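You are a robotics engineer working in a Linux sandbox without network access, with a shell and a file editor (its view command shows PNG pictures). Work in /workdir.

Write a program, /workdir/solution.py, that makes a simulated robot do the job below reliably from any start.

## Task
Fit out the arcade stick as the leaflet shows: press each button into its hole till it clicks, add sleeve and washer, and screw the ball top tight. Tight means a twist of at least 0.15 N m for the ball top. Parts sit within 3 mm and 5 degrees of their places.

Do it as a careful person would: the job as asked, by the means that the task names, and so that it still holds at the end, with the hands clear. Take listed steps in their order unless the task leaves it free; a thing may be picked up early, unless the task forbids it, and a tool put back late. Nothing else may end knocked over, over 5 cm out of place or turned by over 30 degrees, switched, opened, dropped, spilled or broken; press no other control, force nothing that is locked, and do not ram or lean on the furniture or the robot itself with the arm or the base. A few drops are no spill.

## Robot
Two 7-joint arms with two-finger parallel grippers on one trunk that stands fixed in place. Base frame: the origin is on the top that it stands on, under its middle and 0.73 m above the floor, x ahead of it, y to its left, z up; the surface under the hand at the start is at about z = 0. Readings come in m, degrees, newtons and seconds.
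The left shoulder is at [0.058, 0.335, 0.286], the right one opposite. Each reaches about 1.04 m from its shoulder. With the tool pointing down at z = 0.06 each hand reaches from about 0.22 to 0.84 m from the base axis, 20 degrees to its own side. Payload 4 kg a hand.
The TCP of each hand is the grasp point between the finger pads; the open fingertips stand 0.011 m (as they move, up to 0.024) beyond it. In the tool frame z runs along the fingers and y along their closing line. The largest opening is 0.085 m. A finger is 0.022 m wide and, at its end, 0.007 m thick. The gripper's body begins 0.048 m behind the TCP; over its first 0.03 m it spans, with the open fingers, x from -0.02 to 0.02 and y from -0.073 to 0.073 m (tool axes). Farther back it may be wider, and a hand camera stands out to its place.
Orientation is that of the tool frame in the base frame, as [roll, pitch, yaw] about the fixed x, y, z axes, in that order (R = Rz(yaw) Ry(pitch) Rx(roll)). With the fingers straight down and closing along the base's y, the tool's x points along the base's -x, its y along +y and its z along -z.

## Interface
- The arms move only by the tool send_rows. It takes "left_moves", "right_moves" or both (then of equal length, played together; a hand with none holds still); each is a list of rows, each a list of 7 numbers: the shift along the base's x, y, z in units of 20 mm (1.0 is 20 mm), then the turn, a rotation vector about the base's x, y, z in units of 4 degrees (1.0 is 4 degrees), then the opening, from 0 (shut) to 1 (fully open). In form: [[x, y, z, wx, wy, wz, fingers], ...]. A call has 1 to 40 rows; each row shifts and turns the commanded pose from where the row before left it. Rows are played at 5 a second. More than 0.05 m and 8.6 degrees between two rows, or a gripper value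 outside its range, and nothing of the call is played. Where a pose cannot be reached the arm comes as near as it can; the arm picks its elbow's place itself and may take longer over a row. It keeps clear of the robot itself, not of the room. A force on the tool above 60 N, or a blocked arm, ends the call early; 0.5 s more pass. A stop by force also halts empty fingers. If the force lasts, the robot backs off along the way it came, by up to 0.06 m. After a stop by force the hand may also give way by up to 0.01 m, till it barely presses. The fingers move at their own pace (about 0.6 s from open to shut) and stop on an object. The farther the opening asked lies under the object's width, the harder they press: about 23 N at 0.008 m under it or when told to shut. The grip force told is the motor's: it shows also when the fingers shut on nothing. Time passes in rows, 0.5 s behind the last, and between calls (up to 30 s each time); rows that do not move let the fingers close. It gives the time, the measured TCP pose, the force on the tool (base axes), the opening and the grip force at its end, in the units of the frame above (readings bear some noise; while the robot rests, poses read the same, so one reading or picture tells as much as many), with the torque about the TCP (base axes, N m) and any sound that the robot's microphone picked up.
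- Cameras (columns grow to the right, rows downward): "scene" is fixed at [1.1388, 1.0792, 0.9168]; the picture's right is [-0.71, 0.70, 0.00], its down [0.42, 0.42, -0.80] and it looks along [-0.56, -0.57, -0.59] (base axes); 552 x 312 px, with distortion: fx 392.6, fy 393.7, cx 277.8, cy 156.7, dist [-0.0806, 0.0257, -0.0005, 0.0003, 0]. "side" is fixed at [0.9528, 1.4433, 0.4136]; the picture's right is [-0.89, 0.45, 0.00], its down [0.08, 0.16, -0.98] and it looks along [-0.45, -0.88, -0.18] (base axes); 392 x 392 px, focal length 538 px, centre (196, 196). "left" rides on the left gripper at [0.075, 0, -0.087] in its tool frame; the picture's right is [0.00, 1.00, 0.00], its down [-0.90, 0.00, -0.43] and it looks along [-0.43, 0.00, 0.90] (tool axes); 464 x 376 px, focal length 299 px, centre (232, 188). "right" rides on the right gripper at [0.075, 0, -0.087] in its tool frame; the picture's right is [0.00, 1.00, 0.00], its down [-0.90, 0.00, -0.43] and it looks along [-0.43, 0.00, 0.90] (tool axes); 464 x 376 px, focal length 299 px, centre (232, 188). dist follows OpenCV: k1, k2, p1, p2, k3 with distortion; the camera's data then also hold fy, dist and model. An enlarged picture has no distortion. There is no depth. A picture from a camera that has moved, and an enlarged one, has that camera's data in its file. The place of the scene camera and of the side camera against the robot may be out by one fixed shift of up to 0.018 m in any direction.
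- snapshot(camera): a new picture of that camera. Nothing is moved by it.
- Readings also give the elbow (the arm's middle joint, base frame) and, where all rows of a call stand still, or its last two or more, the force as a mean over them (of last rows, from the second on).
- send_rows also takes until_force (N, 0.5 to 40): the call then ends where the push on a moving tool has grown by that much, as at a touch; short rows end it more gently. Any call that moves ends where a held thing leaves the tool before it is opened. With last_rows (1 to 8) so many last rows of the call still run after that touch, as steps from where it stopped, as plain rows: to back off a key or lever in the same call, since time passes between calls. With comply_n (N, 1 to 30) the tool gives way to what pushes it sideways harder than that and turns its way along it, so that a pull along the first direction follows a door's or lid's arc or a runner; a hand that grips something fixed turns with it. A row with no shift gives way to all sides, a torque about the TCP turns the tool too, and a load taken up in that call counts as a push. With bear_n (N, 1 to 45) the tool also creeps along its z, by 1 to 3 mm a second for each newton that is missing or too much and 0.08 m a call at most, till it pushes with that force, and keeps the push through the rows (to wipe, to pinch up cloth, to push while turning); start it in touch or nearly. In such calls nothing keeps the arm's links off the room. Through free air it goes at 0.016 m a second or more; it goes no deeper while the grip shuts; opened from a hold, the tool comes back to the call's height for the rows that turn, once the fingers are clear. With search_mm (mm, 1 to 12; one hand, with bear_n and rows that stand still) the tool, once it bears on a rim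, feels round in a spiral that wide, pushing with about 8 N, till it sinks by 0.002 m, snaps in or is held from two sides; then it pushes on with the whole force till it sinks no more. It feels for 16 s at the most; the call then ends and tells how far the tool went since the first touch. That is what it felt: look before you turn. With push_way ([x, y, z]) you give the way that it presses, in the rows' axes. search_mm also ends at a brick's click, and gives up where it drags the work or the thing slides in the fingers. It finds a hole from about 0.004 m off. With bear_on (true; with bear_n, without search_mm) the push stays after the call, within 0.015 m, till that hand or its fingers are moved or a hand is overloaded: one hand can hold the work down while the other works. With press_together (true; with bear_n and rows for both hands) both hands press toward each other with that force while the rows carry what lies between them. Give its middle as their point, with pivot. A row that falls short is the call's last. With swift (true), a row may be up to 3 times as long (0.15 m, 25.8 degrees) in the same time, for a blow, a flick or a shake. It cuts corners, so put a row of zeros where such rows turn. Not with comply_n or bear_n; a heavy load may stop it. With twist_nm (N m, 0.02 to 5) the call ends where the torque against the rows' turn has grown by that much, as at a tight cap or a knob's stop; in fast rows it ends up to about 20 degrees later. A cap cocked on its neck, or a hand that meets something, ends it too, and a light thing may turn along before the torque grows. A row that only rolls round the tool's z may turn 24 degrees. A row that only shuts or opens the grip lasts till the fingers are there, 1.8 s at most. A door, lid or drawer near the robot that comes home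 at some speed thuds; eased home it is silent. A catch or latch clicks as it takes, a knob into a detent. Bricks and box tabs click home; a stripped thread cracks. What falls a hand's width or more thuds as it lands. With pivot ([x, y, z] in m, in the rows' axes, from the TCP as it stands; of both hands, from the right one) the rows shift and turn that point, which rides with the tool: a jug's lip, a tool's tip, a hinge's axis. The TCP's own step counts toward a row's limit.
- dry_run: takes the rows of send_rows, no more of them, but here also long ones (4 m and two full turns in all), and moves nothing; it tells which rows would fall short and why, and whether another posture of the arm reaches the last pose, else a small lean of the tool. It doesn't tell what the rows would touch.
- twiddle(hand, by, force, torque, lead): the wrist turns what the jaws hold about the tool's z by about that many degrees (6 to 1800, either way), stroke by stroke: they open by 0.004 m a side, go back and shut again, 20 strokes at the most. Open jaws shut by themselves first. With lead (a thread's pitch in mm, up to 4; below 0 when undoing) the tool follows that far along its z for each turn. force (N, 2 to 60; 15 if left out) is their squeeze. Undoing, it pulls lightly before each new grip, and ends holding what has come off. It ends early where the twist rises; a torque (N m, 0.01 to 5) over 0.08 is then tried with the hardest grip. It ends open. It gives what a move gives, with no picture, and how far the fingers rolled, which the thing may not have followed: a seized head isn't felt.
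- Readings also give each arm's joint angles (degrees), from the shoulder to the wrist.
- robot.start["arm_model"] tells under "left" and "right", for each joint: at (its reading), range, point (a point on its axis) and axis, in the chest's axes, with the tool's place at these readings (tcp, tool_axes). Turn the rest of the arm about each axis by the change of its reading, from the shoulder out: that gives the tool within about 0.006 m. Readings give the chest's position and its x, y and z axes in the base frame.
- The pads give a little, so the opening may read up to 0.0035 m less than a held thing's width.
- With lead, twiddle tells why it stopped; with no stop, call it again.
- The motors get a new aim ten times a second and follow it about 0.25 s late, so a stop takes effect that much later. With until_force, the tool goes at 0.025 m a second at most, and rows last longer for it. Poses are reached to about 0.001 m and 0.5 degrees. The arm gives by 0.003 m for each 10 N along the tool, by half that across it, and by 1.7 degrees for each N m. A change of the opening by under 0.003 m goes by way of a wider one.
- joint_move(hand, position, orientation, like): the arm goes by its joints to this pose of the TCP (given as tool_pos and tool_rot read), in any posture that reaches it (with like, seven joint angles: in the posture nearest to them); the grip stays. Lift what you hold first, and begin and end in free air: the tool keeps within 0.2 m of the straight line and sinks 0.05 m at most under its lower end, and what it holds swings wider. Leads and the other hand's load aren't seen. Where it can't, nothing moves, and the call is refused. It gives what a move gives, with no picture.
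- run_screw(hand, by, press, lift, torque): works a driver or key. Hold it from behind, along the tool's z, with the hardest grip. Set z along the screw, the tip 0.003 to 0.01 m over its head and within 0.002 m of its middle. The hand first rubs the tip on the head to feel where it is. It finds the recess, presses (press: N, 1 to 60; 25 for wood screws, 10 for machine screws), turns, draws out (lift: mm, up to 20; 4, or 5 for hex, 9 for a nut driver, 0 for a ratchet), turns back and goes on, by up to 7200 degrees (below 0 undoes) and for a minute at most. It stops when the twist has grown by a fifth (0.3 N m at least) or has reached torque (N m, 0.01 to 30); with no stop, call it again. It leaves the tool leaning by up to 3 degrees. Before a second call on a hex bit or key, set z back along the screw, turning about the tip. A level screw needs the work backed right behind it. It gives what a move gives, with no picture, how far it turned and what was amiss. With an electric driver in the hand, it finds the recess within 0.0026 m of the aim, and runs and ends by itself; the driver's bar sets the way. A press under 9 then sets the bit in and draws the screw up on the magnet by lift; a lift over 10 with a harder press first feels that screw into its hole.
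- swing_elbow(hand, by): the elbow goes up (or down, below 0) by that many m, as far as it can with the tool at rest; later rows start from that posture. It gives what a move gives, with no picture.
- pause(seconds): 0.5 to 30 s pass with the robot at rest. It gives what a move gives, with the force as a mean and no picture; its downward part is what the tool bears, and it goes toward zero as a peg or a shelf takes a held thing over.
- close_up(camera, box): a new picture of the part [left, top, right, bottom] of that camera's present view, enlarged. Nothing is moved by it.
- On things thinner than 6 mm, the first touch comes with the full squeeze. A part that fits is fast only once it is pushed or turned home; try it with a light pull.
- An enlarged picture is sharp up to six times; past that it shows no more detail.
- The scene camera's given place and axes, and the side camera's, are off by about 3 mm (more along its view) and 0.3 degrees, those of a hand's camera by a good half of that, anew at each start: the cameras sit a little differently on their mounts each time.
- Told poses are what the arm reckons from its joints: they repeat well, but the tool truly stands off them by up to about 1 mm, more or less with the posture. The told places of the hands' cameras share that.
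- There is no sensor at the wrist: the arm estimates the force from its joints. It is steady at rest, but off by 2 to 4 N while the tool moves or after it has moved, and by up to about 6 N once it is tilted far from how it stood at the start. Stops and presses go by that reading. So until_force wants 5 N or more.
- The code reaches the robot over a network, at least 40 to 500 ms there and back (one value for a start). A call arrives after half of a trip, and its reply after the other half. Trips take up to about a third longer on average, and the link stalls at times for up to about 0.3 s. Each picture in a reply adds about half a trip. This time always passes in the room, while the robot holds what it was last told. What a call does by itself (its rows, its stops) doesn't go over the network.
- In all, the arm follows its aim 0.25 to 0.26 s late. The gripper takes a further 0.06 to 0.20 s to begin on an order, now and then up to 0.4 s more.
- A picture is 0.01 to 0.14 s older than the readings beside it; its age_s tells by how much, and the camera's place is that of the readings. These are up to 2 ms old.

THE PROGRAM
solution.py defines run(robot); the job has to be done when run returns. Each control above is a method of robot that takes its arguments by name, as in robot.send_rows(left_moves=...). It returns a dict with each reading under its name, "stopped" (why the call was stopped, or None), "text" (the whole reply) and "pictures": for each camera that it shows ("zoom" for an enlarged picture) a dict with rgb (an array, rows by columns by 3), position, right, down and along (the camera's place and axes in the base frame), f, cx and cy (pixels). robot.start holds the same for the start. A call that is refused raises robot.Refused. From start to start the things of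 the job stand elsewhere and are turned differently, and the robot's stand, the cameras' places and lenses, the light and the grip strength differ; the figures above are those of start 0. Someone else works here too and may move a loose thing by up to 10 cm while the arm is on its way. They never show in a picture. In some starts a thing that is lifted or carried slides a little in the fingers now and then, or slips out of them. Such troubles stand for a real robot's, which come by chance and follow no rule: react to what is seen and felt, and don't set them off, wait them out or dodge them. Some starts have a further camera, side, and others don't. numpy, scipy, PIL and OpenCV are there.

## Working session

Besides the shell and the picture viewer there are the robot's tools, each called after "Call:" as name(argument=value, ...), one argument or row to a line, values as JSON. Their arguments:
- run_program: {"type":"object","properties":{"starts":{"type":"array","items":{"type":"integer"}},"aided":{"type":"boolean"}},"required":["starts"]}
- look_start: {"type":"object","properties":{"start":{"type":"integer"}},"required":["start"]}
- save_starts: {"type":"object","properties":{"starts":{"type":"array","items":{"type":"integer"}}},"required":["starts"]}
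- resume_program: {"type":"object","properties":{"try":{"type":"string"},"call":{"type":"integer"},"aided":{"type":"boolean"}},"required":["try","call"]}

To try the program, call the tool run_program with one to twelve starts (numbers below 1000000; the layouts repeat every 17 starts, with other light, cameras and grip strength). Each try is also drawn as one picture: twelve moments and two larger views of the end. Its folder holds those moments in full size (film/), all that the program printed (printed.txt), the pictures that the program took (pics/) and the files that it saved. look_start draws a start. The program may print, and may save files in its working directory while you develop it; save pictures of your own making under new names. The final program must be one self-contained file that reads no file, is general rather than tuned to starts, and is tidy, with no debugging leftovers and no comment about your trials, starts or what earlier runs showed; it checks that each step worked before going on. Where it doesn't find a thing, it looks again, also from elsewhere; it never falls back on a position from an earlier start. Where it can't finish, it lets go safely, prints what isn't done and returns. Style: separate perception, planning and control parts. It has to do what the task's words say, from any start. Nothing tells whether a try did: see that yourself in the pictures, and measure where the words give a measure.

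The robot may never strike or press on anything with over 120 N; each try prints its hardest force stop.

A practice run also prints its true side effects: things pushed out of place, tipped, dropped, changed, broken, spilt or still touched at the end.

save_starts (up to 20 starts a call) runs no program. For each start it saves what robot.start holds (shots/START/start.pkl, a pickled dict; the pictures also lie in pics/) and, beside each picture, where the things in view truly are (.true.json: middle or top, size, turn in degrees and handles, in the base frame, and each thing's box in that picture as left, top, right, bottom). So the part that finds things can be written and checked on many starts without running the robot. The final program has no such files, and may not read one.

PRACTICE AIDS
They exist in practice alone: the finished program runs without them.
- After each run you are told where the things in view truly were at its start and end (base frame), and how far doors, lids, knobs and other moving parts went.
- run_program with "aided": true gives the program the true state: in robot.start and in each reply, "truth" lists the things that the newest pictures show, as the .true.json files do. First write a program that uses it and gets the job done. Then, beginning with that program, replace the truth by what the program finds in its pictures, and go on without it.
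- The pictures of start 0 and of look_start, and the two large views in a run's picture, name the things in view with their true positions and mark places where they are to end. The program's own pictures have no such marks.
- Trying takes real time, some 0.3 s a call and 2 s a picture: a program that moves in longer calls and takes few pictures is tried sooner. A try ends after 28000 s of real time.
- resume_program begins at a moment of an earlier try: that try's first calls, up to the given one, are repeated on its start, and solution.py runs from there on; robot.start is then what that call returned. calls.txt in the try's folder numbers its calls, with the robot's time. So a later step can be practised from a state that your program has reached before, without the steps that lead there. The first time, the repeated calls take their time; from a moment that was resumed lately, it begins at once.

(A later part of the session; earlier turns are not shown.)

```bash
cd /workdir; sed -n 300,352p src/30_planning.py; cat src/40_control.py
```

```text
    index = index[np.argsort(cost[index], kind="stable")]
    for batch in np.array_split(index, max(1, len(index) // 150)):
        hover, which = chain.solve(p[batch] + back[batch], R[batch])
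        which = batch[which]
        if not len(which):
            continue
        q, arrived = chain.track(hover, p[which], R[which])
        slack = np.minimum(chain.slack(hover), chain.slack(q))
        room = np.minimum(obstacles.arm_clearance(hover), obstacles.arm_clearance(q))
        elbow = chain.links(q)[:, 1, 2]
        wrist = np.degrees(np.minimum(np.abs(q[:, 5]), np.abs(hover[:, 5])))
        total = (cost[which] + 0.25 * travel_time(hover, q_now) + 0.15 * np.maximum(18 - slack, 0)
                 + 40 * np.maximum(0.05 - room, 0) + 3 * np.maximum(0.58 - elbow, 0)
                 + 0.08 * np.maximum(20 - wrist, 0) + 0.5 * travel_time(hover, q))
        good = np.flatnonzero(arrived & (slack > 4) & (room > 0.004))
        good = good[np.argsort(total[good])]
        good = good[np.sort(np.unique(which[good], return_index=True)[1])][:count]
        if len(good):
            return [Reach(total[k], hover[k], Pose(p[i], R[i]), clear[i], i) for k, i in zip(good, which[good])]
    return []


def tool_axes(yaw, pitch):
    """Fingers down, the camera looking toward yaw, then tipped that way by pitch (degrees)."""
    return spin(UP, np.radians(yaw)) @ spin([0.0, 1.0, 0.0], -np.radians(pitch)) @ np.diag([-1.0, 1.0, -1.0])


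def plan_route(obstacles, start, goal, spheres, rng):
    """Postures that lead from start to goal along straight lines in joint space, or None."""
    chain = obstacles.own
    ends = np.array([start, goal])
    at_ends = obstacles.posture_clearance(ends, spheres)
    end_p, end_R, _, _ = chain.forward(ends)

    def is_free(a, b):
        q = np.linspace(a, b, 3 + int(np.degrees(np.abs(a - b)).max() / 1.5))
        p = chain.forward(q)[0]
        if p[:, 2].min() < min(p[0, 2], p[-1, 2]) - 0.04 or segment_distance(p, p[0], p[-1] + 1e-6).max() > 0.17:
            return False
        need = np.min([np.full(len(q), 0.014)] + [at_ends[k] - 0.002 + 0.03 * np.abs(q - ends[k]).max(1)
                                                  for k in (0, 1)], 0)
        return (obstacles.posture_clearance(q, spheres) > need).all()

    if is_free(start, goal):
        return [goal]
    rises = np.repeat([0.03, 0.06, 0.1, 0.16], 2)
    lifted, arrived = chain.track(np.tile(ends, (4, 1)), np.tile(end_p, (4, 1)) + rises[:, None] * UP,
                                  np.tile(end_R, (4, 1, 1)), 6)
    nodes = np.concatenate([ends, lifted[arrived & (chain.slack(lifted) > 2)]])
    between = np.linspace(start, goal, 7)[1:-1]
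    raised, arrived = chain.track(between, chain.forward(between)[0] * [1, 1, 0] + (end_p[:, 2].max() + 0.03) * UP,
                                  chain.forward(between)[1], 6)
    nodes = np.concatenate([nodes, between, raised[arrived & (chain.slack(raised) > 2)]])
# ======================================================================================
# Control
# ======================================================================================

class Setback(Exception):
    """A step went wrong in a way that a fresh look and another try may mend."""


class Slipped(Setback):
    """The held part left the fingers."""


class Arm:
    """One arm with its gripper and camera. Rows are relative, so it keeps the commanded pose."""

    def __init__(self, robot, name):
        self.robot, self.name, self.reading = robot, name, robot.start
        chest = Pose(np.array(robot.start["chest position"]), np.transpose(robot.start["chest axes"]))
        self.chain = Chain(robot.start["arm_model"][name], chest)
        self.aim = self.pose
        self.opening = float(np.clip(self.gap / FULL_GAP, 0, 1))
        self.mount = np.zeros(6)    # shift and turn of the camera on its mount; zero till it is measured
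        self.held = None            # the part in the fingers, in the tool frame
        self.sounds = []

    @property
    def pose(self):
        axes = Rotation.from_euler("xyz", self.reading[self.name + "_tool_rot"], degrees=True)
        return Pose(np.array(self.reading[self.name + "_tool_pos"]), axes.as_matrix())

    @property
    def q(self):
        return np.radians(self.reading[self.name + "_joint angles"])

    @property
    def gap(self):
        return self.reading[self.name + "_finger_gap"]

    @property
    def load(self):
        """The held part, in the base frame."""
        return self.held.out_of_frame(self.pose)

    @property
    def spheres(self):
        return np.concatenate([hand_spheres(self.gap)] + ([load_spheres(self.held)] if self.held else []))

    def _take(self, reply):
        self.reading = reply
        self.sounds += [line for line in reply["text"].splitlines() if line.startswith("heard")]
        if self.held is not None and ("left the tool" in reply["text"] or self.gap < self.held.shape.radius):
            self.aim = self.pose
            raise Slipped("the part slipped out of the fingers")

    def _rows(self, start, goal, step):
        shift, twist = goal.p - start.p, np.degrees(rotvec_of(goal.R @ start.R.T))
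        count = int(np.clip(np.ceil(max(length(shift) / step, length(twist) / 6)), 1, 38))
        return [[*map(float, shift / count / 0.02), *map(float, twist / count / 4), self.opening]] * count

    def _still(self, count):
        return [[0.0] * 6 + [self.opening]] * count

    def _send(self, rows, **options):
        self._take(self.robot.send_rows(**{self.name + "_moves": rows}, **options))

    def settle(self):
        self._send(self._still(2))

    def corrected(self, goal):
        """The pose to command so that the tool comes to the goal; in free air it rests slightly off its aim."""
        return Pose(goal.p + self.aim.p - self.pose.p, goal.R @ self.pose.R.T @ self.aim.R)

    def move(self, goal, step=0.012):
        """Straight to a pose through free air."""
        self._send(self._rows(self.aim, goal, step) + self._still(1))
        self.aim = goal
        if self.reading["stopped"] or "out of reach" in self.reading["text"]:
            self.aim = self.pose
            if length(self.pose.p - goal.p) > 0.004:
                raise Setback("the hand did not get where it was sent")

    def feel(self, goal, force=6.0, step=0.005):
        """Straight toward a pose till something is touched; tells whether it was."""
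        start = self.aim
        self._send(self._rows(start, goal, step), until_force=force)
        text, way = self.reading["text"], unit(goal.p - start.p)
        self.aim = goal
        if "out of reach" in text or (self.reading["stopped"] and "row's line" not in text):
            self.aim = self.pose
            if length(self.pose.p - goal.p) > 0.003 and not self.reading["stopped"]:
                raise Setback("the hand did not get where it was sent")
        elif self.reading["stopped"]:
            self.aim = Pose(start.p + way * ((self.pose.p - start.p) @ way), goal.R)
        return bool(self.reading["stopped"])

    def search(self, way, width_mm, force=8.0):
        """Feels round in a spiral till the held part sinks onto its place."""
        self._send(self._still(4), bear_n=force, search_mm=width_mm, push_way=[float(x) for x in way])
        self.aim = self.pose

    def set_gap(self, gap):
        """Opens or shuts the fingers and waits for them."""
        self.opening = float(np.clip(gap / FULL_GAP, 0, 1))
        self._send(self._still(3))

    def release(self, gap):
        self.held = None
        self.set_gap(gap)

    def joint_move(self, q, splits=3):
        """By the joints to a posture; tells whether the robot took the order.

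        A refused move is split where the upper arm passes the vertical, or else in the middle.
        """
        goal, now = self.chain.pose(q), self.q
        try:
            reply = self.robot.joint_move(
                hand=self.name, position=[float(x) for x in goal.p], like=[float(x) for x in np.degrees(q)],
                orientation=[float(x) for x in Rotation.from_matrix(goal.R).as_euler("xyz", degrees=True)])
        except self.robot.Refused:
            share = now[1] / (now[1] - q[1]) if now[1] * q[1] < -0.002 else 0.5
            return splits > 0 and all(self.joint_move(x, splits - 1) for x in (now + share * (q - now), q))
        self._take(reply)
        self.aim = goal
        if reply["stopped"] or length(self.pose.p - goal.p) > 0.004:
            self.aim = self.pose
            raise Setback("the arm was stopped on its way")
        return True

    def twiddle(self, degrees, torque, lead_mm):
        """Turns what lies between the fingers; gives the degrees after which the torque was met, or None."""
        self.held = None
        self._take(self.robot.twiddle(hand=self.name, by=degrees, torque=torque, lead=lead_mm))
        self.aim, self.opening = self.pose, float(np.clip(self.gap / FULL_GAP, 0, 1))
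        rolled = re.search(r"fingers rolled: (-?[\d.]+)", self.reading["text"])
        return abs(float(rolled[1])) if rolled and "rose to the torque" in self.reading["text"] else None

    def _view(self, picture):
        return View(picture, self.mount, self.pose, self.gap)

    def snapshot(self):
        return self._view(self.robot.snapshot(camera=self.name)["pictures"][self.name])

    def close_up(self, point, half_size):
        """An enlarged picture of what lies within half_size of a point."""
        lens = self.robot.start["pictures"][self.name]
        size = np.array(lens["rgb"].shape[1::-1], float)
        x = CAMERA_AXES @ (self.pose.to_local(point) - CAMERA_PLACE)
        depth = max(x[2], 0.03)
        half = size * np.clip(lens["f"] * half_size / depth / size[1], 1 / 12, 0.45)
        middle = np.clip([lens["cx"], lens["cy"]] + lens["f"] * x[:2] / depth, half, size - half)
        box = [float(v) for v in (*(middle - half), *(middle + half))]
        return self._view(self.robot.close_up(camera=self.name, box=box)["pictures"]["zoom"])


class Rig:
    """The two arms and their travel among the known things. One arm works while the other is parked."""

    def __init__(self, robot, world):
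        self.world, self.rng = world, np.random.default_rng(0)
        self.working, self.idle = Arm(robot, "left"), Arm(robot, "right")

    def obstacles(self, arm, other_posture=None):
        other = self.idle if arm is self.working else self.working
        posture = other.q if other_posture is None else other_posture
        return Obstacles(self.world, arm.chain, other.chain.links(posture[None])[0], self.world.parts)

    def rise(self, arm):
        """Straight up to the height at which the hand may travel."""
        short = HOVER - lowest_point(arm.aim.p[None], arm.aim.R[None], arm.spheres)[0]
        if short > 0.006:
            arm.move(arm.aim.shifted(short * UP))

    def follow(self, arm, posture):
        """Goes to a posture; tells whether there was a free way."""
        route = plan_route(self.obstacles(arm).with_floor(HOVER - 0.02), arm.q, posture, arm.spheres, self.rng)
        return route is not None and all(arm.joint_move(q) for q in route)

    def travel(self, arm, postures):
        """Goes to the first of the postures to which there is a free way, and gives its index."""
        self.rise(arm)
        for index, posture in enumerate(postures):
            if np.abs(posture - arm.q).max() < 0.01 or self.follow(arm, posture):
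                return index
        self.step_back(arm)
        raise Setback("there is no free way for the arm")

    def step_back(self, arm):
        """Goes to some roomy posture near by, from which other ways may be free."""
        obstacles, postures = self.obstacles(arm).with_floor(HOVER - 0.02), arm.chain.rest_postures
        postures = postures[np.argsort(travel_time(postures, arm.q) + 4 * self.rng.random(len(postures)))[:100]]
        for posture in postures[obstacles.posture_clearance(postures, arm.spheres) > 0.04][:3]:
            if self.follow(arm, posture):
                return

    def reach(self, arm, reaches):
        """Goes to the hover of one of the reaches and comes to rest there."""
        index = self.travel(arm, [r.hover for r in reaches])
        arm.settle()
        return index

    def parking(self, arm, work):
        other = self.idle if arm is self.working else self.working
        return plan_parking(self.obstacles(arm), arm.q, work, other.chain.shoulder)

    def park(self, arm, work):
        self.travel(arm, self.parking(arm, work))

    def choose(self, plan, work, switch=True):
        """Makes that arm the working one for which plan(arm, obstacles) finds something, and gives what it finds.

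        work holds the places that the other arm has to leave free.
        """
        found = plan(self.working, self.obstacles(self.working))
        for arm, other in [(self.working, self.idle), (self.idle, self.working)][:1 + switch]:
            if not found:
                postures = self.parking(other, work)
                if plan(arm, self.obstacles(arm, postures[0])):
                    self.travel(other, postures)
                    self.working, self.idle = arm, other
                    found = plan(arm, self.obstacles(arm))
        return found
```

```bash
cd /workdir; cat src/60_job.py
```

```text
TRIES_PER_STEP = 16
SEARCHES_PER_STEP = 4
TIGHT = 0.28        # N m; well over the 0.15 that counts as tight
THREAD_PITCH = 1.0  # mm
LOOKING_GAP = 0.055  # the camera looks between the fingers


class Job:
    """Takes the leaflet's steps in their order, and checks each before it goes on."""

    def __init__(self, robot):
        self.world = World()
        self.rig = Rig(robot, self.world)
        self.lookout = Lookout(robot, self.rig)
        self.done = 0           # steps that are finished; a further fitted part is in place but not yet fast
        self.lost_at = None     # where a part was last seen that has gone missing since
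        self.setbacks = 0       # in this step
        self.regrips = 0        # in this step
        self.misses = 0         # of the ball top on its stud
        self.tight = False      # whether the ball top has stood the twist

    @property
    def arm(self):
        return self.rig.working

    def noise(self, count):
        """Random costs, so that a try after a setback differs from the one before."""
        return self.rig.rng.random(count) * min(0.8 * (self.setbacks + max(self.regrips - 2, 0)), 3)

    # ---- Getting hold of a part

    def doubt(self, part, why):
        """Forgets a loose part that is not as it was thought to be, so that it is looked for anew."""
        if part in self.world.loose:
            self.world.loose.remove(part)
        self.world.doubts.append(part.middle)
        self.lost_at = part.middle
        return Setback(why)

    def fitters(self, step):
        """Shoulders of the arms that can put in this step's part from a plain grip."""
        shape, found = SHAPES[step[0]], []
        for arm in (self.rig.working, self.rig.idle):
            obstacles = self.rig.obstacles(arm, other_posture=np.zeros(7))
            if any(plan_insertion(obstacles, arm.q, plain_grip(step[0], lean), step)
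                   for lean in {0, min(shape.max_lean, 19), -min(shape.max_lean, 19)}):
                found.append(arm.chain.shoulder)
        return found or [self.arm.chain.shoulder]

    def plan_fetch(self, part, step):
        """Grasps of a part, and whether it can go straight in from them or has to be set down in a better way."""
        rig, work, shoulders = self.rig, [part.centre, self.world.home(step).centre], self.fitters(step)

        def direct(arm, obstacles):
            if part.shape is BALL and part.tilt > 1:
                return []
            return plan_pick(obstacles, arm.q, part, part.shape.max_lean,
                             lambda held, q: plan_insertion(obstacles.without(part), q, held, step), self.noise)

        def to_table(obstacles, *tilts):
            return lambda held, q: plan_put_down(obstacles.without(part), q, held, shoulders, tilts, self.noise)

        def by_way_of_table(tilt):
            return lambda arm, obstacles: plan_pick(obstacles, arm.q, part, 135 if tilt else 90,
                                                    to_table(obstacles, tilt), self.noise)

        def into_the_open(arm, obstacles):
            return plan_pinch(obstacles, arm.q, part, to_table(obstacles, *part.shape.rests, part.tilt), self.noise)

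        may_stay = any(shoulder is self.arm.chain.shoulder for shoulder in shoulders)
        for switch in (False, True) if may_stay else (True,):
            for plan in (direct, *map(by_way_of_table, part.shape.rests), into_the_open):
                grasps = rig.choose(plan, work, switch)
                if grasps:
                    return grasps, plan is direct
        raise self.doubt(part, "no arm can get hold of the part")

    def approach(self, part, step):
        """Brings the open fingers over a part, with a fresh look at it and at what lies around it."""
        looked_from, is_sure = None, False
        for _ in range(5):
            grasps, direct = self.plan_fetch(part, step)
            arm = self.arm
            if looked_from is None and not arm.mount.any() and self.lookout.calibrate():
                continue
            grasp = grasps[self.rig.reach(arm, [g.reach for g in grasps])]
            if is_sure or (looked_from and length(looked_from.p - arm.pose.p) < 0.025
                           and length(rotvec_of(looked_from.R.T @ arm.pose.R)) < 0.6):
                return part, grasp, direct
            if arm.gap < LOOKING_GAP - 0.002:
                arm.set_gap(LOOKING_GAP)
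            seen = self.lookout.confirm(part)
            if seen is None:
                raise self.doubt(part, "the part is not where it was")
            shift = length(seen.middle - part.middle)
            if shift > 0.008 and (part.shape is BALL or part.shape is SLEEVE and seen.tilt > 45):
                raise Setback("the part has moved")
            if looked_from is None:
                self.lookout.scan(near=seen.middle)
            is_sure = looked_from is not None and shift < 0.004
            part, looked_from = seen, arm.pose
        raise self.doubt(part, "the hand found no steady way to the part")

    def pick(self, part, grasp):
        arm, world, (least, most) = self.arm, self.world, grasp.widths
        arm.set_gap(most + APPROACH_PLAY)
        hover, goal = arm.aim, arm.corrected(grasp.reach.pose)
        touched = arm.feel(goal.shifted(0.003 * UP), 7.0) or arm.feel(goal.shifted(-0.006 * grasp.low * UP), step=0.001)
        if touched and (arm.aim.p - goal.p)[2] > (0.005 if grasp.low else 0.002):
            arm.move(hover)
            raise self.doubt(part, "the fingers met something on their way down")
        if touched:
            arm.move(arm.aim.shifted((tip_reach(least) - tip_reach(arm.gap) + 0.0003) * UP))
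        arm.set_gap(0)
        if not least - 0.0045 < arm.gap < most + 0.003:
            arm.set_gap(most + APPROACH_PLAY)
            arm.move(hover)
            raise self.doubt(part, "the fingers did not close on the part")
        world.loose.remove(part)
        if part.tilt < 1 and part.shape is not WASHER and not world.over_case(part.centre):
            world.level.append(part.centre[:2])
        arm.held = grasp.held
        arm.move(hover, step=0.008)
        self.lookout.check_grip()

    def put_down(self, step):
        """Sets the held part on a free and level spot, as upright as the grip allows."""
        arm, rig = self.arm, self.rig
        reaches = plan_put_down(rig.obstacles(arm), arm.q, arm.held, self.fitters(step),
                                (*arm.held.shape.rests, arm.load.tilt), self.noise)
        if not reaches:
            raise Setback("there is no place to set the part down")
        reach = reaches[rig.reach(arm, reaches)]
        target = arm.held.out_of_frame(reach.pose)
        self.lookout.check_grip()
        hover, goal = arm.aim, arm.corrected(pose_for(arm.held, target, reach.pose.R))
        if not arm.feel(goal.shifted(0.005 * UP), 7.0):
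            arm.feel(goal.shifted(-0.011 * UP), 5.0, step=0.0012)
        elif (arm.aim.p - goal.p)[2] > 0.009:
            arm.move(hover)
            self.world.level = [spot for spot in self.world.level if length(spot - target.centre[:2]) > 0.04]
            raise Setback("something lies where the part was to be set down")
        self.let_go()
        arm.move(hover, step=0.008)

    def let_go(self):
        part = self.arm.load
        self.arm.release(max(self.arm.gap, part.shape.width) + RELEASE_PLAY)
        self.lookout.add_part(part)

    # ---- Putting it in

    def height(self):
        """Of the held part's grip point over the panel."""
        return self.world.case.to_local(self.arm.load.centre)[2]

    def carry(self, step):
        """Takes the held part over its place; tells whether the grip allows it to be put in."""
        arm = self.arm
        for _ in range(4):
            reaches = self.rig.choose(lambda _, obstacles: plan_insertion(obstacles, arm.q, arm.held, step),
                                      [self.world.home(step).centre], switch=False)
            if not reaches:
                return False
            self.rig.reach(arm, reaches)
            self.lookout.check_grip()
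            if self.lookout.track_case() and angle_between(arm.load.axis, self.world.case.R[:, 2]) < 9:
                return True
        raise Setback("the part could not be brought over its place")

    def line_up(self, step):
        """Brings the held part, by sight, to just over its hole or the stud."""
        arm, height = self.arm, FITTINGS[self.arm.held.shape].entry + 0.005
        for _ in range(3):
            arm.move(arm.corrected(pose_for(arm.held, self.world.home(step, height), arm.pose.R)))
            self.lookout.check_grip()
            if not self.lookout.track_case():
                raise Setback("the case has moved")
            if length(arm.load.centre - self.world.home(step, height).centre) < 0.0015:
                break
        arm.move(arm.corrected(pose_for(arm.held, self.world.home(step, height - 0.002), arm.pose.R)))

    def insert(self, step):
        """Lowers the held part into its hole or onto the shaft; tells whether it went in."""
        arm, fitting, normal = self.arm, FITTINGS[self.arm.held.shape], self.world.case.R[:, 2]
        for _ in range(3):
            self.line_up(step)
            goal = release_pose(self.rig.obstacles(arm), arm.q, arm.held, step, arm.pose.R)
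            if goal is None:
                return False
            over, goal = arm.aim, arm.corrected(goal)
            arm.feel(goal, step=0.002)
            if self.height() > fitting.caught:
                arm.search(-normal, 3)
                if self.height() < fitting.caught and arm.held.shape is not BALL:
                    arm.feel(arm.aim.shifted(normal * min((goal.p - arm.aim.p) @ normal, -0.0002)), step=0.002)
            if self.height() < fitting.caught:
                return True
            arm.move(over, step=0.004)
        self.misses += arm.held.shape is BALL
        return False

    def leave_in_place(self, step):
        """Lets go of the part that has gone in; from now on it counts as part of the case."""
        arm, shape = self.arm, self.arm.held.shape
        if shape is BALL:
            off_axis = arm.pose.R[:, 0] * arm.held.centre[0]
            self.world.fitted.append(arm.load.in_frame(self.world.case))
            if length(off_axis) > 0.0008:
                arm.release(shape.width + RELEASE_PLAY)
                arm.move(arm.aim.shifted(off_axis))
            self.twist()
        else:
            self.world.fitted.append(self.world.home(step).in_frame(self.world.case))
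            arm.release(shape.width + RELEASE_PLAY)
        arm.move(arm.aim.shifted(0.045 * self.world.case.R[:, 2]), step=0.008)

    # ---- Making it fast

    def not_in_place(self, step, seen):
        """Takes the last fitted part back among the loose ones, as it was seen or as lost."""
        self.world.fitted.pop()
        if seen is None or self.lookout.add_part(seen) is None:
            self.lost_at = self.world.home(step).centre
        return Setback("the part is not in its place")

    def press(self, step):
        """Presses a button that rests in its hole till it clicks."""
        rig, world = self.rig, self.world
        reaches = rig.choose(lambda arm, obstacles: plan_press(obstacles, arm.q, world.home(step)), [world.case.p])
        if not reaches:
            raise Setback("no arm can press the button")
        arm, planned = self.arm, world.home(step)
        rig.rise(arm)
        arm.set_gap(0)
        for _ in range(3):
            reach = reaches[rig.reach(arm, reaches)]
            if self.lookout.track_case():
                break
        if length(world.home(step).centre - planned.centre) > 0.005:
            raise Setback("the case has moved")
        seen, home = self.lookout.check_place(step), world.home(step)
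        offset = seen and home.frame.to_local(seen.centre)
        if seen is None or length(offset[:2]) > 0.004 or offset[2] > 0.016 or angle_between(seen.axis, home.axis) > 16:
            raise self.not_in_place(step, seen)
        hover, top = arm.aim, arm.corrected(reach.pose.shifted(home.centre - planned.centre))
        arm.sounds.clear()
        for force in (9, 22, 36):
            arm.move(top.shifted((max(offset[2], 0) + 0.005) * home.axis))
            arm.feel(top.shifted(-0.016 * home.axis), force, step=0.0015)
            if any("snap" in sound for sound in arm.sounds):
                arm.move(hover, step=0.008)
                return
        arm.move(hover, step=0.008)
        seen = self.lookout.check_place(step)
        if seen is None or length(seen.centre - home.centre) > 0.0015 or angle_between(seen.axis, home.axis) > 4:
            raise Setback("the button did not click")

    def look_at_place(self, step):
        """The part of this step as it sits, from up to three sides; raises a setback unless it is near its place."""
        views, seen = [], None
        for _ in range(3):
            home = self.world.home(step)
            if self.lookout.look_at(home.centre, (0.22, 0.28, 0.34), 35, views):
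                views.append(self.arm.snapshot())
                self.lookout.track_case()
                seen, home = self.lookout.check_place(step) or seen, self.world.home(step)
                slack = 0.007 if home.shape is BALL else 0.0025
                if seen and length(seen.centre - home.centre) < slack and angle_between(seen.axis, home.axis) < 10:
                    return seen
        raise self.not_in_place(step, seen)

    def twist(self):
        """Screws the ball top down till a further try no longer turns it."""
        self.tight = False
        for _ in range(8):
            rolled = self.arm.twiddle(1800, TIGHT, THREAD_PITCH)
            if rolled is not None and rolled < 45:
                self.tight = True
                break
        self.arm.set_gap(BALL.width + APPROACH_PLAY + 0.004)

    def screw(self, step):
        """Checks the ball top; if it is on its stud but not tight, takes hold of it again and turns it on."""
        seen = self.look_at_place(step)
        if self.tight and length(seen.centre - self.world.home(step).centre) < 0.0025:
            return
        held, world = plain_grip("ball", 0), self.world
        reaches = self.rig.choose(
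            lambda arm, obstacles: plan_insertion(obstacles.without(seen), arm.q, held, step), [world.case.p])
        if reaches:
            arm = self.arm
            arm.set_gap(BALL.width + APPROACH_PLAY)
            self.rig.reach(arm, reaches)
            hover = arm.aim
            if self.lookout.track_case():
                target = world.home(step, world.case.to_local(seen.centre)[2])
                if not arm.feel(arm.corrected(pose_for(held, target, arm.pose.R)), 7.0):
                    self.twist()
                arm.move(Pose(hover.p, arm.aim.R), step=0.008)
        raise Setback("the ball top had to be turned again")

    # ---- The steps

    def find(self, step):
        """Looks for the step's part, unless it is known. One that turns up in the step's place is left there."""
        world, home = self.world, self.world.home(step)
        if self.lost_at is None and world.loose_ones(home.kind):
            return
        first, self.lost_at = [] if self.lost_at is None else [self.lost_at * [1, 1, 0] + 0.02 * UP], None
        self.lookout.search([home.kind], first, fallen=True)
        if not world.loose_ones(home.kind):
            world.loose.clear()
            world.doubts.clear()
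            raise Setback("the part was not found")
        for part in world.loose_ones(home.kind):
            if length(part.middle - home.middle) < 0.009:
                world.loose.remove(part)
                world.fitted.append(home.in_frame(world.case))
                return

    def next_part(self, step):
        """The loose part that is best taken for a step, with its attitude made sure of; the panel is cleared first."""
        world, parts = self.world, self.world.loose_ones(step[0])
        costs = [p.tilt / 90 + length(p.centre - world.case.p) + 12 * max(0.66 - p.score, 0)
                 - 6 * world.over_case(p.centre) for p in parts]
        part = parts[np.argmin(costs + self.noise(len(parts)))]
        if part.shape is SLEEVE and 45 < part.tilt < 135:
            return self.lookout.inspect_sleeve(part)
        if part.shape is BALL:
            part = self.lookout.inspect_ball(part)
            if self.misses and part.tilt < 1:
                self.misses = 0
                return world.replace(part, Part(part.kind, part.centre, direction(0, 70), part.score))
        return part

    def attempt(self, step):
        """Takes a step on from however far it has got; tells whether it is finished."""
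        self.lookout.case_is_fresh = False
        if len(self.world.fitted) == self.done and self.arm.held is None:
            self.find(step)
        if len(self.world.fitted) == self.done:
            direct = True
            if self.arm.held is None:
                part, grasp, direct = self.approach(self.next_part(step), step)
                self.pick(part, grasp)
            if not (direct and self.carry(step) and self.insert(step)):
                self.put_down(step)
                self.regrips += 1
                return False
            self.leave_in_place(step)
        shape = SHAPES[step[0]]
        if shape is BALL:
            self.screw(step)
        elif shape in (SLEEVE, WASHER):
            self.look_at_place(step)
        else:
            self.press(step)
        return True

    def note_slip(self, step):
        """A part that slipped right over its place may have dropped into it; any other has to be looked for."""
        lost, home = self.arm.load, self.world.home(step)
        self.arm.held = None
        if length((lost.centre - home.centre)[:2]) < 0.012:
            self.world.fitted.append(home.in_frame(self.world.case))
        else:
            self.lost_at = lost.centre

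    def take_step(self, step):
        self.setbacks = self.regrips = self.lookout.vain_searches = 0
        self.world.doubts.clear()
        for _ in range(TRIES_PER_STEP):
            try:
                if self.attempt(step):
                    return True
            except Setback as setback:
                print(f"Step {self.done + 1} ({step[0]}): {setback}.")
                self.setbacks += 1
                if isinstance(setback, Slipped):
                    self.note_slip(step)
            if self.lookout.vain_searches == SEARCHES_PER_STEP:
                break
        return False

    def prepare(self):
        """Finds the leaflet, the case and the parts."""
        world = self.world
        self.lookout.locate_leaflet()
        self.rig.park(self.rig.idle, [world.leaflet.to_world([u, v, 0]) for u, v in NEAR_AIMS])
        self.lookout.measure_leaflet()
        self.lookout.locate_case()
        self.lookout.calibrate()
        self.lookout.search(SHAPES)

    def withdraw(self):
        """Sets down what may still be held and takes the hands clear."""
        arm = self.arm
        try:
            if arm.held is not None:
                try:
                    self.put_down(STEPS[self.done])
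                except Setback:
                    arm.feel(arm.aim.shifted((-0.005 - arm.load.lowest) * UP), 5.0)
                    self.let_go()
            self.rig.park(arm, [self.world.case.p if self.world.case else arm.pose.p])
        except Setback as setback:
            print(f"The hand stays where it is: {setback}.")

    def run(self):
        try:
            self.prepare()
            while self.done < len(STEPS) and self.take_step(STEPS[self.done]):
                self.done += 1
        except Setback as setback:
            print(f"Cannot begin: {setback}.")
        self.withdraw()
        undone = [step[0] for step in STEPS[self.done:]]
        print("Not done: " + ", ".join(undone) if undone else "The arcade stick is fitted out.")


def run(robot):
    Job(robot).run()
```

```bash
cd /workdir; cat src/50_lookout.py src/24_parts.py
```

```text
# ======================================================================================
# The job
# ======================================================================================

# Where the camera is aimed in a search, in the leaflet's frame: before the leaflet first, then all round.
NEAR_AIMS = ((-0.15, -0.16), (0.1, -0.14), (0.33, -0.14), (0.33, -0.36), (0.1, -0.36), (-0.15, -0.38))
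FAR_AIMS = ((-0.4, -0.4), (-0.42, -0.12), (0.38, 0.04), (0.56, -0.14), (0.56, -0.4), (0.33, -0.58), (0.05, -0.58))


class Lookout:
    """Moves the cameras about and keeps the world up to date with what they show."""

    def __init__(self, robot, rig):
        self.robot, self.rig, self.world = robot, rig, rig.world
        self.case_is_fresh = False
        self.vain_searches = 0      # in a row

    def look_at(self, target, distances, slant=0, earlier=(), side=None, switch=True):
        """Aims the working arm's camera at a point; tells whether it could."""
        rig = self.rig

        def plan(arm, obstacles):
            spheres = np.concatenate([arm.spheres, hand_spheres(FULL_GAP)])
            return plan_views(obstacles, arm.q, target, distances, spheres, slant, earlier, side)

        reaches = rig.choose(plan, [target], switch and rig.working.held is None)
        if not reaches:
            return False
        try:
            rig.reach(rig.working, reaches)
        except Slipped:
            raise
        except Setback:
            return False
        return True

    def tour(self, first=()):
        """Aims the camera at one place after another, and yields at each with empty fingers out of its way."""
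        offset = self.rig.rng.uniform(-0.05, 0.05, 2) * (self.vain_searches > 0)
        near, far = ([self.world.leaflet.to_world([*(aim + offset), 0.02]) for aim in aims]
                     for aims in (NEAR_AIMS, FAR_AIMS))
        for targets, distances, slant in ((first, (0.34, 0.4, 0.46), 0), (near + far, (0.38, 0.44, 0.32), 0),
                                          (list(first) + near, (0.3, 0.36, 0.42), 35)):
            for target in targets:
                if self.look_at(target, distances, slant):
                    arm = self.rig.working
                    if arm.held is None and arm.gap < FULL_GAP - 0.005:
                        arm.set_gap(FULL_GAP)
                    yield arm

    def locate_leaflet(self):
        rig, pictures = self.rig, self.robot.start["pictures"]
        views = [View(pictures["scene"])]
        views += [View(pictures[arm.name], tool=arm.pose, gap=arm.gap) for arm in (rig.working, rig.idle)]
        self.world.leaflet = find_leaflet(views)
        shoulder = rig.working.chain.shoulder
        for azimuth in (-20, -60, 20):
            if self.world.leaflet is None:
                p = shoulder * [1, 1, 0] + 0.3 * direction(azimuth, 90) + 0.34 * UP
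                rig.travel(rig.working, [r.hover for r in rank_reaches(
                    rig.obstacles(rig.working), rig.working.q, p[None], tool_axes([azimuth], [25]), np.zeros(3),
                    rig.working.spheres)])
                views[0] = View(self.robot.snapshot(camera="scene")["pictures"]["scene"])
                views.append(rig.working.snapshot())
                self.world.leaflet = find_leaflet(views)
        if self.world.leaflet is None:
            raise Setback("the leaflet was not found")

    def measure_leaflet(self):
        """Betters the leaflet's frame by a look from close by, since the scene camera's place is not well known."""
        world = self.world
        if self.look_at(world.leaflet.to_world(0.25 * LEAFLET_TOP), (0.42, 0.48, 0.36), 25):
            world.leaflet = refine_leaflet(self.rig.working.snapshot(), world.leaflet)

    def locate_case(self):
        world = self.world
        for arm in self.tour([world.case.p] if world.case else []):
            case = find_case(arm.snapshot(), arm.mount)
            if case is not None:
                world.case = case
                world.table += list(case.to_world(np.c_[CASE_HALF * [[1, 1], [1, -1], [-1, 1], [-1, -1]],
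                                                        np.zeros(4)])[:, :2])
                return
        raise Setback("the case was not found")

    def calibrate(self):
        """Measures how the working arm's camera sits on its mount, from three looks at the printed rings."""
        arm, world, views = self.rig.working, self.world, []
        for slant in (10, 30, 30):
            if self.look_at(world.case.p, (0.26, 0.32, 0.4), slant, views, switch=False):
                views.append(arm.snapshot())
        if len(views) < 2:
            return False
        case, mount, share = fit_case(views, world.case, np.zeros(6), CALIBRATING, world.parts,
                                      (7, 5, 4, 3, 2, 1, 0.6, 0.6))
        if share > 0.45:
            world.case, arm.mount = case, mount
        return share > 0.45

    def track_case(self):
        """Measures the case anew; tells whether that went without finding it moved and without moving the hand.

        Where the rings don't show from here it looks from above, and relies on that look the next time.
        """
        arm, world, before = self.rig.working, self.world, self.world.case
        view = arm.snapshot()
        case, _, share = fit_case([view], before, arm.mount, TRACKING, world.parts + ([arm.load] if arm.held else []))
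        if share < 0.5:
            case = find_case(view, arm.mount)
        if case is None and self.case_is_fresh:
            return True
        if case is None:
            self.locate_case()
            self.case_is_fresh = True
            return False
        world.case = case
        return length(case.to_world(RINGS * [1, 1, 0]) - before.to_world(RINGS * [1, 1, 0])).max() < 0.006

    def is_known(self, view, spot):
        pixel = view.project(spot)
        return any(part_distance(view.on_plane(pixel, part.middle), part) < 0.006 for part in self.world.parts)

    def is_doubted(self, view, spot):
        """Whether it has twice come to nothing to go for what shows at a spot."""
        pixel = view.project(spot)
        return sum(length(view.on_plane(pixel, point) - point) < 0.02 for point in self.world.doubts) > 1

    def is_backdrop(self, view, spot):
        """Whether what shows at a spot is print on the leaflet or lies by the wall."""
        leaflet = self.world.leaflet
        hit = view.on_plane(view.project(spot), leaflet.p, leaflet.R @ np.cross([1, 0, 0], LEAFLET_TOP))
        u, _, height = leaflet.to_local(hit)
        return (view.depth(hit) > 0 and abs(u) < LEAFLET_HALF_WIDTH + 0.005 and 0.001 < height < LEAFLET_TOP[2]
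                or leaflet.to_local(spot)[1] > 0.2)

    def add_part(self, part):
        """Takes a part into the world, unless its place is taken; one that all but stands on end does so."""
        world = self.world
        if not 4 < part.tilt < 176:
            part = part.turned_to(UP * np.sign(part.axis[2]))
        if any(part_distance(part.middle, other) < 0.002 for other in world.parts):
            return None
        world.loose.append(part)
        world.table.append(part.centre[:2])
        return part

    def scan(self, near=None, fallen=False):
        """Takes a picture, and a close-up of each blob that may be a missing part or lies near a point.

        Only parts that may have fallen are looked for on the case.
        """
        arm, world = self.rig.working, self.world
        view = arm.snapshot()
        if near is None:
            cloth, bare, level = map_table(view)
            world.cloth.add(cloth & (world.leaflet.to_local(TABLE)[..., 1] < 0.1), bare)
            world.level += list(TABLE[::5, ::5][level[::5, ::5], :2])
        for kind, spots in spot_parts(view, 0.02).items():
            tries = 4 if kind in HUES else 3 if near is None else 1
            for spot in spots:
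                if near is None:
                    wanted = world.missing(kind) > 0 and not self.is_doubted(view, spot)
                else:
                    wanted = length((spot - near)[:2]) < 0.075
                top = view.on_plane(view.project(spot), world.case.p + 0.01 * UP)
                floor = MAT_THICKNESS / 2
                if world.over_case(top, 0.004):
                    spot, floor, wanted = top, top[2] - 0.01, wanted and fallen
                if wanted and tries and not self.is_backdrop(view, spot) and not self.is_known(view, spot):
                    tries -= 1
                    part = identify_part(arm.close_up(spot, 0.04), kind, spot, floor, fallen=fallen)
                    if part is not None and max(floor - 0.032, -0.009) < part.lowest < floor + 0.06:
                        self.add_part(part)

    def search(self, kinds, first=(), fallen=False):
        """Looks round till no part of these kinds is missing."""
        for _ in self.tour(first):
            self.scan(fallen=fallen)
            if all(self.world.missing(kind) <= 0 for kind in kinds):
                self.vain_searches = 0
                return
        self.vain_searches += 1

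    def confirm(self, part):
        """A fresh close look at a loose part. Gives the part as it lies now, or forgets it and gives None."""
        view = self.rig.working.close_up(part.middle, 0.036)
        if self.world.over_case(part.centre):
            view.hidden_below = self.world.floor_under(part) - 0.002
        seen = identify_part(view, part.kind, part.middle, self.world.floor_under(part), part)
        self.world.loose.remove(part)
        if seen is None:
            return None
        if seen.shape is BALL:
            seen = Part(seen.kind, seen.centre, part.axis, seen.score)
        elif seen.shape is SLEEVE and 45 < seen.tilt < 135 and seen.axis @ part.axis < 0:
            seen = seen.flipped()
        seen = self.add_part(seen)
        return seen if seen and seen.kind == part.kind else None

    def inspect_ball(self, ball):
        """Looks for the ball's hole from all sides; if none shows, it is taken to lie as was thought."""
        views = []
        while len(views) < 4 and self.look_at(ball.centre, (0.24, 0.3, 0.36), 52, views):
            views.append(self.rig.working.close_up(ball.centre, 0.034))
            seen = match_part(views[-1], [ball], 0.012)
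            axis = find_hole(views[-1], seen) if seen else None
            if axis is not None:
                return self.world.replace(ball, Part(ball.kind, seen.centre, axis, seen.score))
        return ball

    def inspect_sleeve(self, sleeve):
        """Looks at both ends of a lying sleeve to tell which of them is its chamfered top."""
        ways, votes = [sleeve, sleeve.flipped()], np.zeros(2)
        for side in (sleeve.axis, -sleeve.axis):
            if self.look_at(sleeve.middle, (0.2, 0.26, 0.32), 52, side=side):
                view = self.rig.working.close_up(sleeve.middle, 0.034)
                seen = [match_part(view, [way], 0.01) for way in ways]
                votes += [part.evidence() if part else 0 for part in seen]
                ways = [new or old for new, old in zip(seen, ways)]
        return self.world.replace(sleeve, ways[votes.argmax()])

    def check_grip(self):
        """Measures anew how the held part sits in the fingers; tells whether it was seen."""
        arm = self.rig.working
        seen = match_held(arm.close_up(arm.load.middle, 0.03), arm.held)
        if seen is None or abs(seen.centre[1]) > 0.003 or abs(seen.axis[1]) > 0.2:
            return False
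        arm.held = Part(seen.kind, seen.centre, arm.held.axis) if seen.shape is BALL else seen
        return True

    def check_place(self, step):
        """The part of a step as it sits at its place, or None if it is not seen there.

        A picture tells little about distance, so the part may be shifted a bit along the line of sight toward its axis.
        """
        world, home = self.world, self.world.home(step)
        view = self.rig.working.close_up(home.centre + 0.004 * UP, 0.036)
        view.hidden_below = world.home(step, 0.0).centre[2] - 0.0003
        heights = np.linspace(step[2], FITTINGS[home.shape].entry, 6)
        guesses = [world.home(step, h) for h in heights] + [home.flipped()] * (home.shape is SLEEVE)
        seen = match_part(view, guesses, 0.004, 0.38)
        if seen is None:
            return None
        seen = seen.flipped() if seen.tilt > 90 else seen
        sight = unit(seen.centre - view.eye)
        across, off = (sight @ home.frame.R)[:2], home.frame.to_local(seen.centre)[:2]
        shift = np.clip(-(across @ off) / (across @ across + 0.03), -0.004, 0.004)
        return Part(seen.kind, seen.centre + shift * sight, seen.axis, seen.score)


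# Hues from and to, in degrees, and the least saturation.
HUES = dict(red=(-14, 12, 0.5), ball=(-14, 12, 0.5), start=(13, 27, 0.68), yellow=(35, 66, 0.55),
            green=(100, 170, 0.25), blue=(195, 255, 0.25))
CLOTH_HUE = (23, 37, 0.62)


def hsv(rgb):
    return cv2.split(cv2.cvtColor(np.asarray(rgb, np.float32) + 3, cv2.COLOR_RGB2HSV))


def ramp(value, zero, one):
    return np.clip((value - zero) / (one - zero), 0, 1)


def hue_map(rgb, low, high, least):
    hue, saturation, _ = hsv(rgb)
    return ((hue - low) % 360 < high - low) * ramp(saturation, least - 0.06, least + 0.06)


def colour_maps(view, pixel):
    """For each kind, how well each pixel has its colour and stands out, from 0 to 1; pixel is a pixel's width."""
    rgb = cv2.GaussianBlur(view.rgb, (0, 0), 0.7)
    small = cv2.resize(rgb, None, fx=pixel / 0.003, fy=pixel / 0.003, interpolation=cv2.INTER_AREA)
    usual = cv2.medianBlur(np.pad(small.astype(np.uint8), ((13, 13), (13, 13), (0, 0)), "reflect"), 27)
    usual = cv2.resize(usual[13:-13, 13:-13], tuple(view.size)).astype(np.float32)
    unusual = ramp(np.abs(np.log((rgb + 10) / (usual + 10))).max(2), 0.1, 0.3)
    maps = {kind: hue_map(rgb, *hues) * unusual for kind, hues in HUES.items()}
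    (_, saturation, value), (_, usual_saturation, usual_value) = hsv(rgb), hsv(usual)
    pale = np.maximum(ramp(saturation / (usual_saturation + 0.01), 0.85, 0.6) * ramp(value / usual_value, 0.55, 0.9),
                      ramp(rgb.min(2) / usual_value, 1.3, 1.8))
    dark = ramp(value / usual_value, 0.7, 0.3) * ramp(saturation - usual_saturation, 0.35, 0.0)
    return dict(maps, white=pale, sleeve=dark, washer=dark)


def spot_parts(view, height):
    """For each kind, the places at about this height where the picture has a blob of its colour, the best first."""
    pixel = view.pixel_width(view.on_plane(view.centre, height * UP))
    if not 0 < pixel < 0.004:
        return {}
    ring = circle(np.zeros(3), UP, 0.03, 0.015)[0][:, :2] / pixel
    spots = {}
    for kind, colour in colour_maps(view, pixel).items():
        size = 0.5 * SHAPES[kind].radius / pixel
        blobs = cv2.GaussianBlur(colour * view.open_pixels, (0, 0), size)
        peaks = np.argwhere((blobs == ndimage.maximum_filter(blobs, int(3 * size))) & (blobs > 0.2))[:, ::-1]
        around = np.sort(sample(cv2.GaussianBlur(colour, (0, 0), size), peaks[:, None] + ring), 1)[:, -5:].mean(1)
        strength = sample(blobs, peaks) - around
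        order = [k for k in np.argsort(-strength) if strength[k] > 0.17 and view.inside(peaks[k], 0.012 / pixel)]
        spots[kind] = [p for p in view.on_plane(peaks[order], height * UP) if 0.1 < view.depth(p) < 0.7]
    return spots


def usual_axes(shape):
    """The ways in which a part rests on a flat floor: upright, leaning on an edge, lying or on its head."""
    axes = [UP]
    if shape is not BALL:
        axes += [direction(azimuth, 17) for azimuth in range(0, 360, 30)]
    if shape not in (BALL, WASHER):
        axes += [direction(azimuth, shape.rests[-1]) for azimuth in range(0, 360, 8)] + [-UP]
    return axes


# The ways in which a part may be propped up by something else or be caught in a hole.
ODD_AXES = [direction(azimuth, tilt) for tilt in (32, 48, 66, 106, 128, 152) for azimuth in range(0, 360, 15)]


def resting_guesses(view, kind, axes, near, floor):
    """Parts with these axes that rest on the floor and show where the point near does."""
    guesses = []
    for axis in axes:
        part = Part(kind, np.zeros(3), axis)
        middle = view.on_plane(view.project(near), (floor + part.middle[2] - part.lowest) * UP)
        guesses.append(Part(kind, middle - part.middle, axis))
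    return guesses


def search_part(view, guesses, reach, colour):
    """Slides each guess across the picture by up to reach; gives those that fit best, the best first."""
    pixel = view.pixel_width(guesses[0].middle)
    shrink = min(1.0, pixel / 0.0005)
    rgb, colour = (cv2.resize(x, None, fx=shrink, fy=shrink, interpolation=cv2.INTER_AREA) for x in (view.rgb, colour))
    gx, gy = colour_slopes(rgb, 0.7)
    slope = gx + 1j * gy
    edges = ndimage.gaussian_filter(np.sum(slope ** 2, 2) / (np.sum(np.abs(slope) ** 2, 2) + 0.04 ** 2), 1.0)
    half = int(reach * shrink / pixel)

    def patches(image, pixels):
        u, v = np.clip((pixels + 0.5) * shrink, 0, np.array(image.shape[::-1]) - 1).astype(int).T
        return np.lib.stride_tricks.sliding_window_view(np.pad(image, half), (2 * half + 1,) * 2)[v, u]

    found = []
    for guess in guesses:
        points, tangents = outline(guess, view, 0.002)
        if len(points) < 12:
            continue
        pixels = across_edges(view, points, tangents, np.array([0, 0.001]))[1]
        weights = shown_length(view, points, tangents)
        wanted = weights * (unit(pixels[:, 1] - pixels[:, 0]) @ [1, -1j]) ** 2
        match = np.tensordot(wanted, patches(edges, pixels[:, 0]), 1).real / np.sqrt(weights.sum())
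        match += 2 * patches(colour, view.project(0.85 * points[::5] + 0.15 * guess.middle)).mean(0)
        row, column = np.unravel_index(match.argmax(), match.shape)
        there = view.project(guess.centre) + (np.array([column, row]) - half) / shrink
        found.append((match.max(), Part(guess.kind, view.on_plane(there, guess.centre, view.axes[2]), guess.axis)))
    return [part for _, part in sorted(found, key=lambda pair: -pair[0])]


def colour_share(view, part, colour):
    """How much of a part's face in the picture has its colour."""
    points = outline(part, view, 0.002)[0]
    if len(points) < 12:
        return 0.0
    face = np.zeros(colour.shape, np.uint8)
    cv2.fillConvexPoly(face, cv2.convexHull(view.project(points).astype(np.int32)), 1)
    return np.average(colour, weights=face * view.open_pixels + 1e-9)


def match_part(view, guesses, reach, least=0.42, merit=Part.evidence, slack=0.006):
    """The part near one of the guesses whose edges the picture bears out best, if at least by that share."""
    if not view.inside(view.project(guesses[0].middle), -50) or not 0.04 < view.depth(guesses[0].middle) < 0.8:
        return None
    kind = guesses[0].kind
    ranked = search_part(view, guesses, reach, colour_maps(view, view.pixel_width(guesses[0].middle))[kind])
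    tries = [p for p in ranked if p.tilt < 45][:3] + [p for p in ranked if p.tilt >= 45][:4]
    tries += [p for p in ranked if p.tilt < 1 and p not in tries]
    parts = [refine_part([view], p, slack=slack) for p in tries]
    return max([p for p in parts if p.score > least], key=merit, default=None)


def has_own_colour(view, part):
    maps = colour_maps(view, view.pixel_width(part.middle))
    if part.kind in HUES:
        return colour_share(view, part, maps[part.kind]) > 0.25
    vivid = np.max([maps[kind] for kind in ("red", "green", "blue", "yellow")], 0)
    return colour_share(view, part, maps[part.kind]) > 0.25 and colour_share(view, part, vivid) < 0.3


def identify_part(view, kind, near, floor, hint=None, fallen=False):
    """The part that a close-up shows at a blob of the kind's colour, or None.

    hint is a pose to try as well. A part that may have fallen is also tried in odd attitudes, and partly sunk.
    """
    kinds = next((pair for pair in (("red", "ball"), ("sleeve", "washer")) if kind in pair), (kind,))
    least = 0.42 if kind in HUES else 0.52
    parts = [match_part(view, resting_guesses(view, k, usual_axes(SHAPES[k]), near, floor), 0.016, least)
             for k in kinds]
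    parts += [match_part(view, [hint], 0.008, least)] if hint else []
    if fallen and kind != "ball" and not any(p and p.score > 0.68 for p in parts):
        view.hidden_below = floor - 0.002
        parts += [match_part(view, resting_guesses(view, kind, ODD_AXES + [UP], near, floor - sunk), 0.016, 0.58)
                  for sunk in (0.0, 0.015)]
    glossy = hint.kind if hint and hint.shape in (SLEEVE, WASHER) else None
    return max([p for p in parts if p and (has_own_colour(view, p) or p.kind == glossy and p.score > 0.6)],
               key=lambda p: p.evidence(0.5), default=None)


def match_held(view, held):
    """Where the part sits in the fingers, in the tool frame, or None. It may have slid or swung between the pads."""
    guesses = [Part(held.kind, held.centre, turn([0, np.radians(swing), 0]) @ held.axis).out_of_frame(view.tool)
               for swing in ((0,) if held.shape is BALL else (0, 7, -7, 15, -15, 25, -25, 36, -36))]
    part = match_part(view, guesses, 0.008, 0.42 if held.kind in HUES else 0.5,
                      lambda p: p.evidence() * (1 - 0.01 * angle_between(p.axis, guesses[0].axis)),
                      0.0015 if held.shape is SLEEVE else 0.006)
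    return part and part.in_frame(view.tool)


def find_hole(view, ball):
    """The ball's axis, if its dark threaded hole shows in the picture, else None."""
    to_eye = unit(view.eye - ball.centre)
    tilts, azimuths = np.meshgrid(np.arange(1, 73, 1.5), np.arange(0, 360, 2))
    ways = direction(azimuths.ravel(), tilts.ravel()).T @ frame_about(to_eye).T
    across = unit(np.cross(ways, to_eye))
    red = cv2.GaussianBlur(view.rgb[..., 0], (0, 0), 1.0) + 8

    def redness(degrees):
        angles = np.linspace(0, 2 * np.pi, 10, endpoint=False)[:, None, None]
        out = np.cos(angles) * across + np.sin(angles) * np.cross(ways, across)
        points = ball.centre + BALL.radius * (0.94 * ways + np.sin(np.radians(degrees)) * out)
        return np.sort(sample(red, view.project(points)), 0)

    darkness = np.log(redness(14)[1] / np.maximum(redness(6)[-2], redness(2)[-1]))
    darkness *= view.sees(ball.centre + BALL.radius * ways, 0.004)
    if darkness.max() < 0.45:
        return None
    close = (darkness > 0.8 * darkness.max()) & (angle_between(ways, ways[darkness.argmax()]) < 10)
    return -unit(ways[close].mean(0))
```

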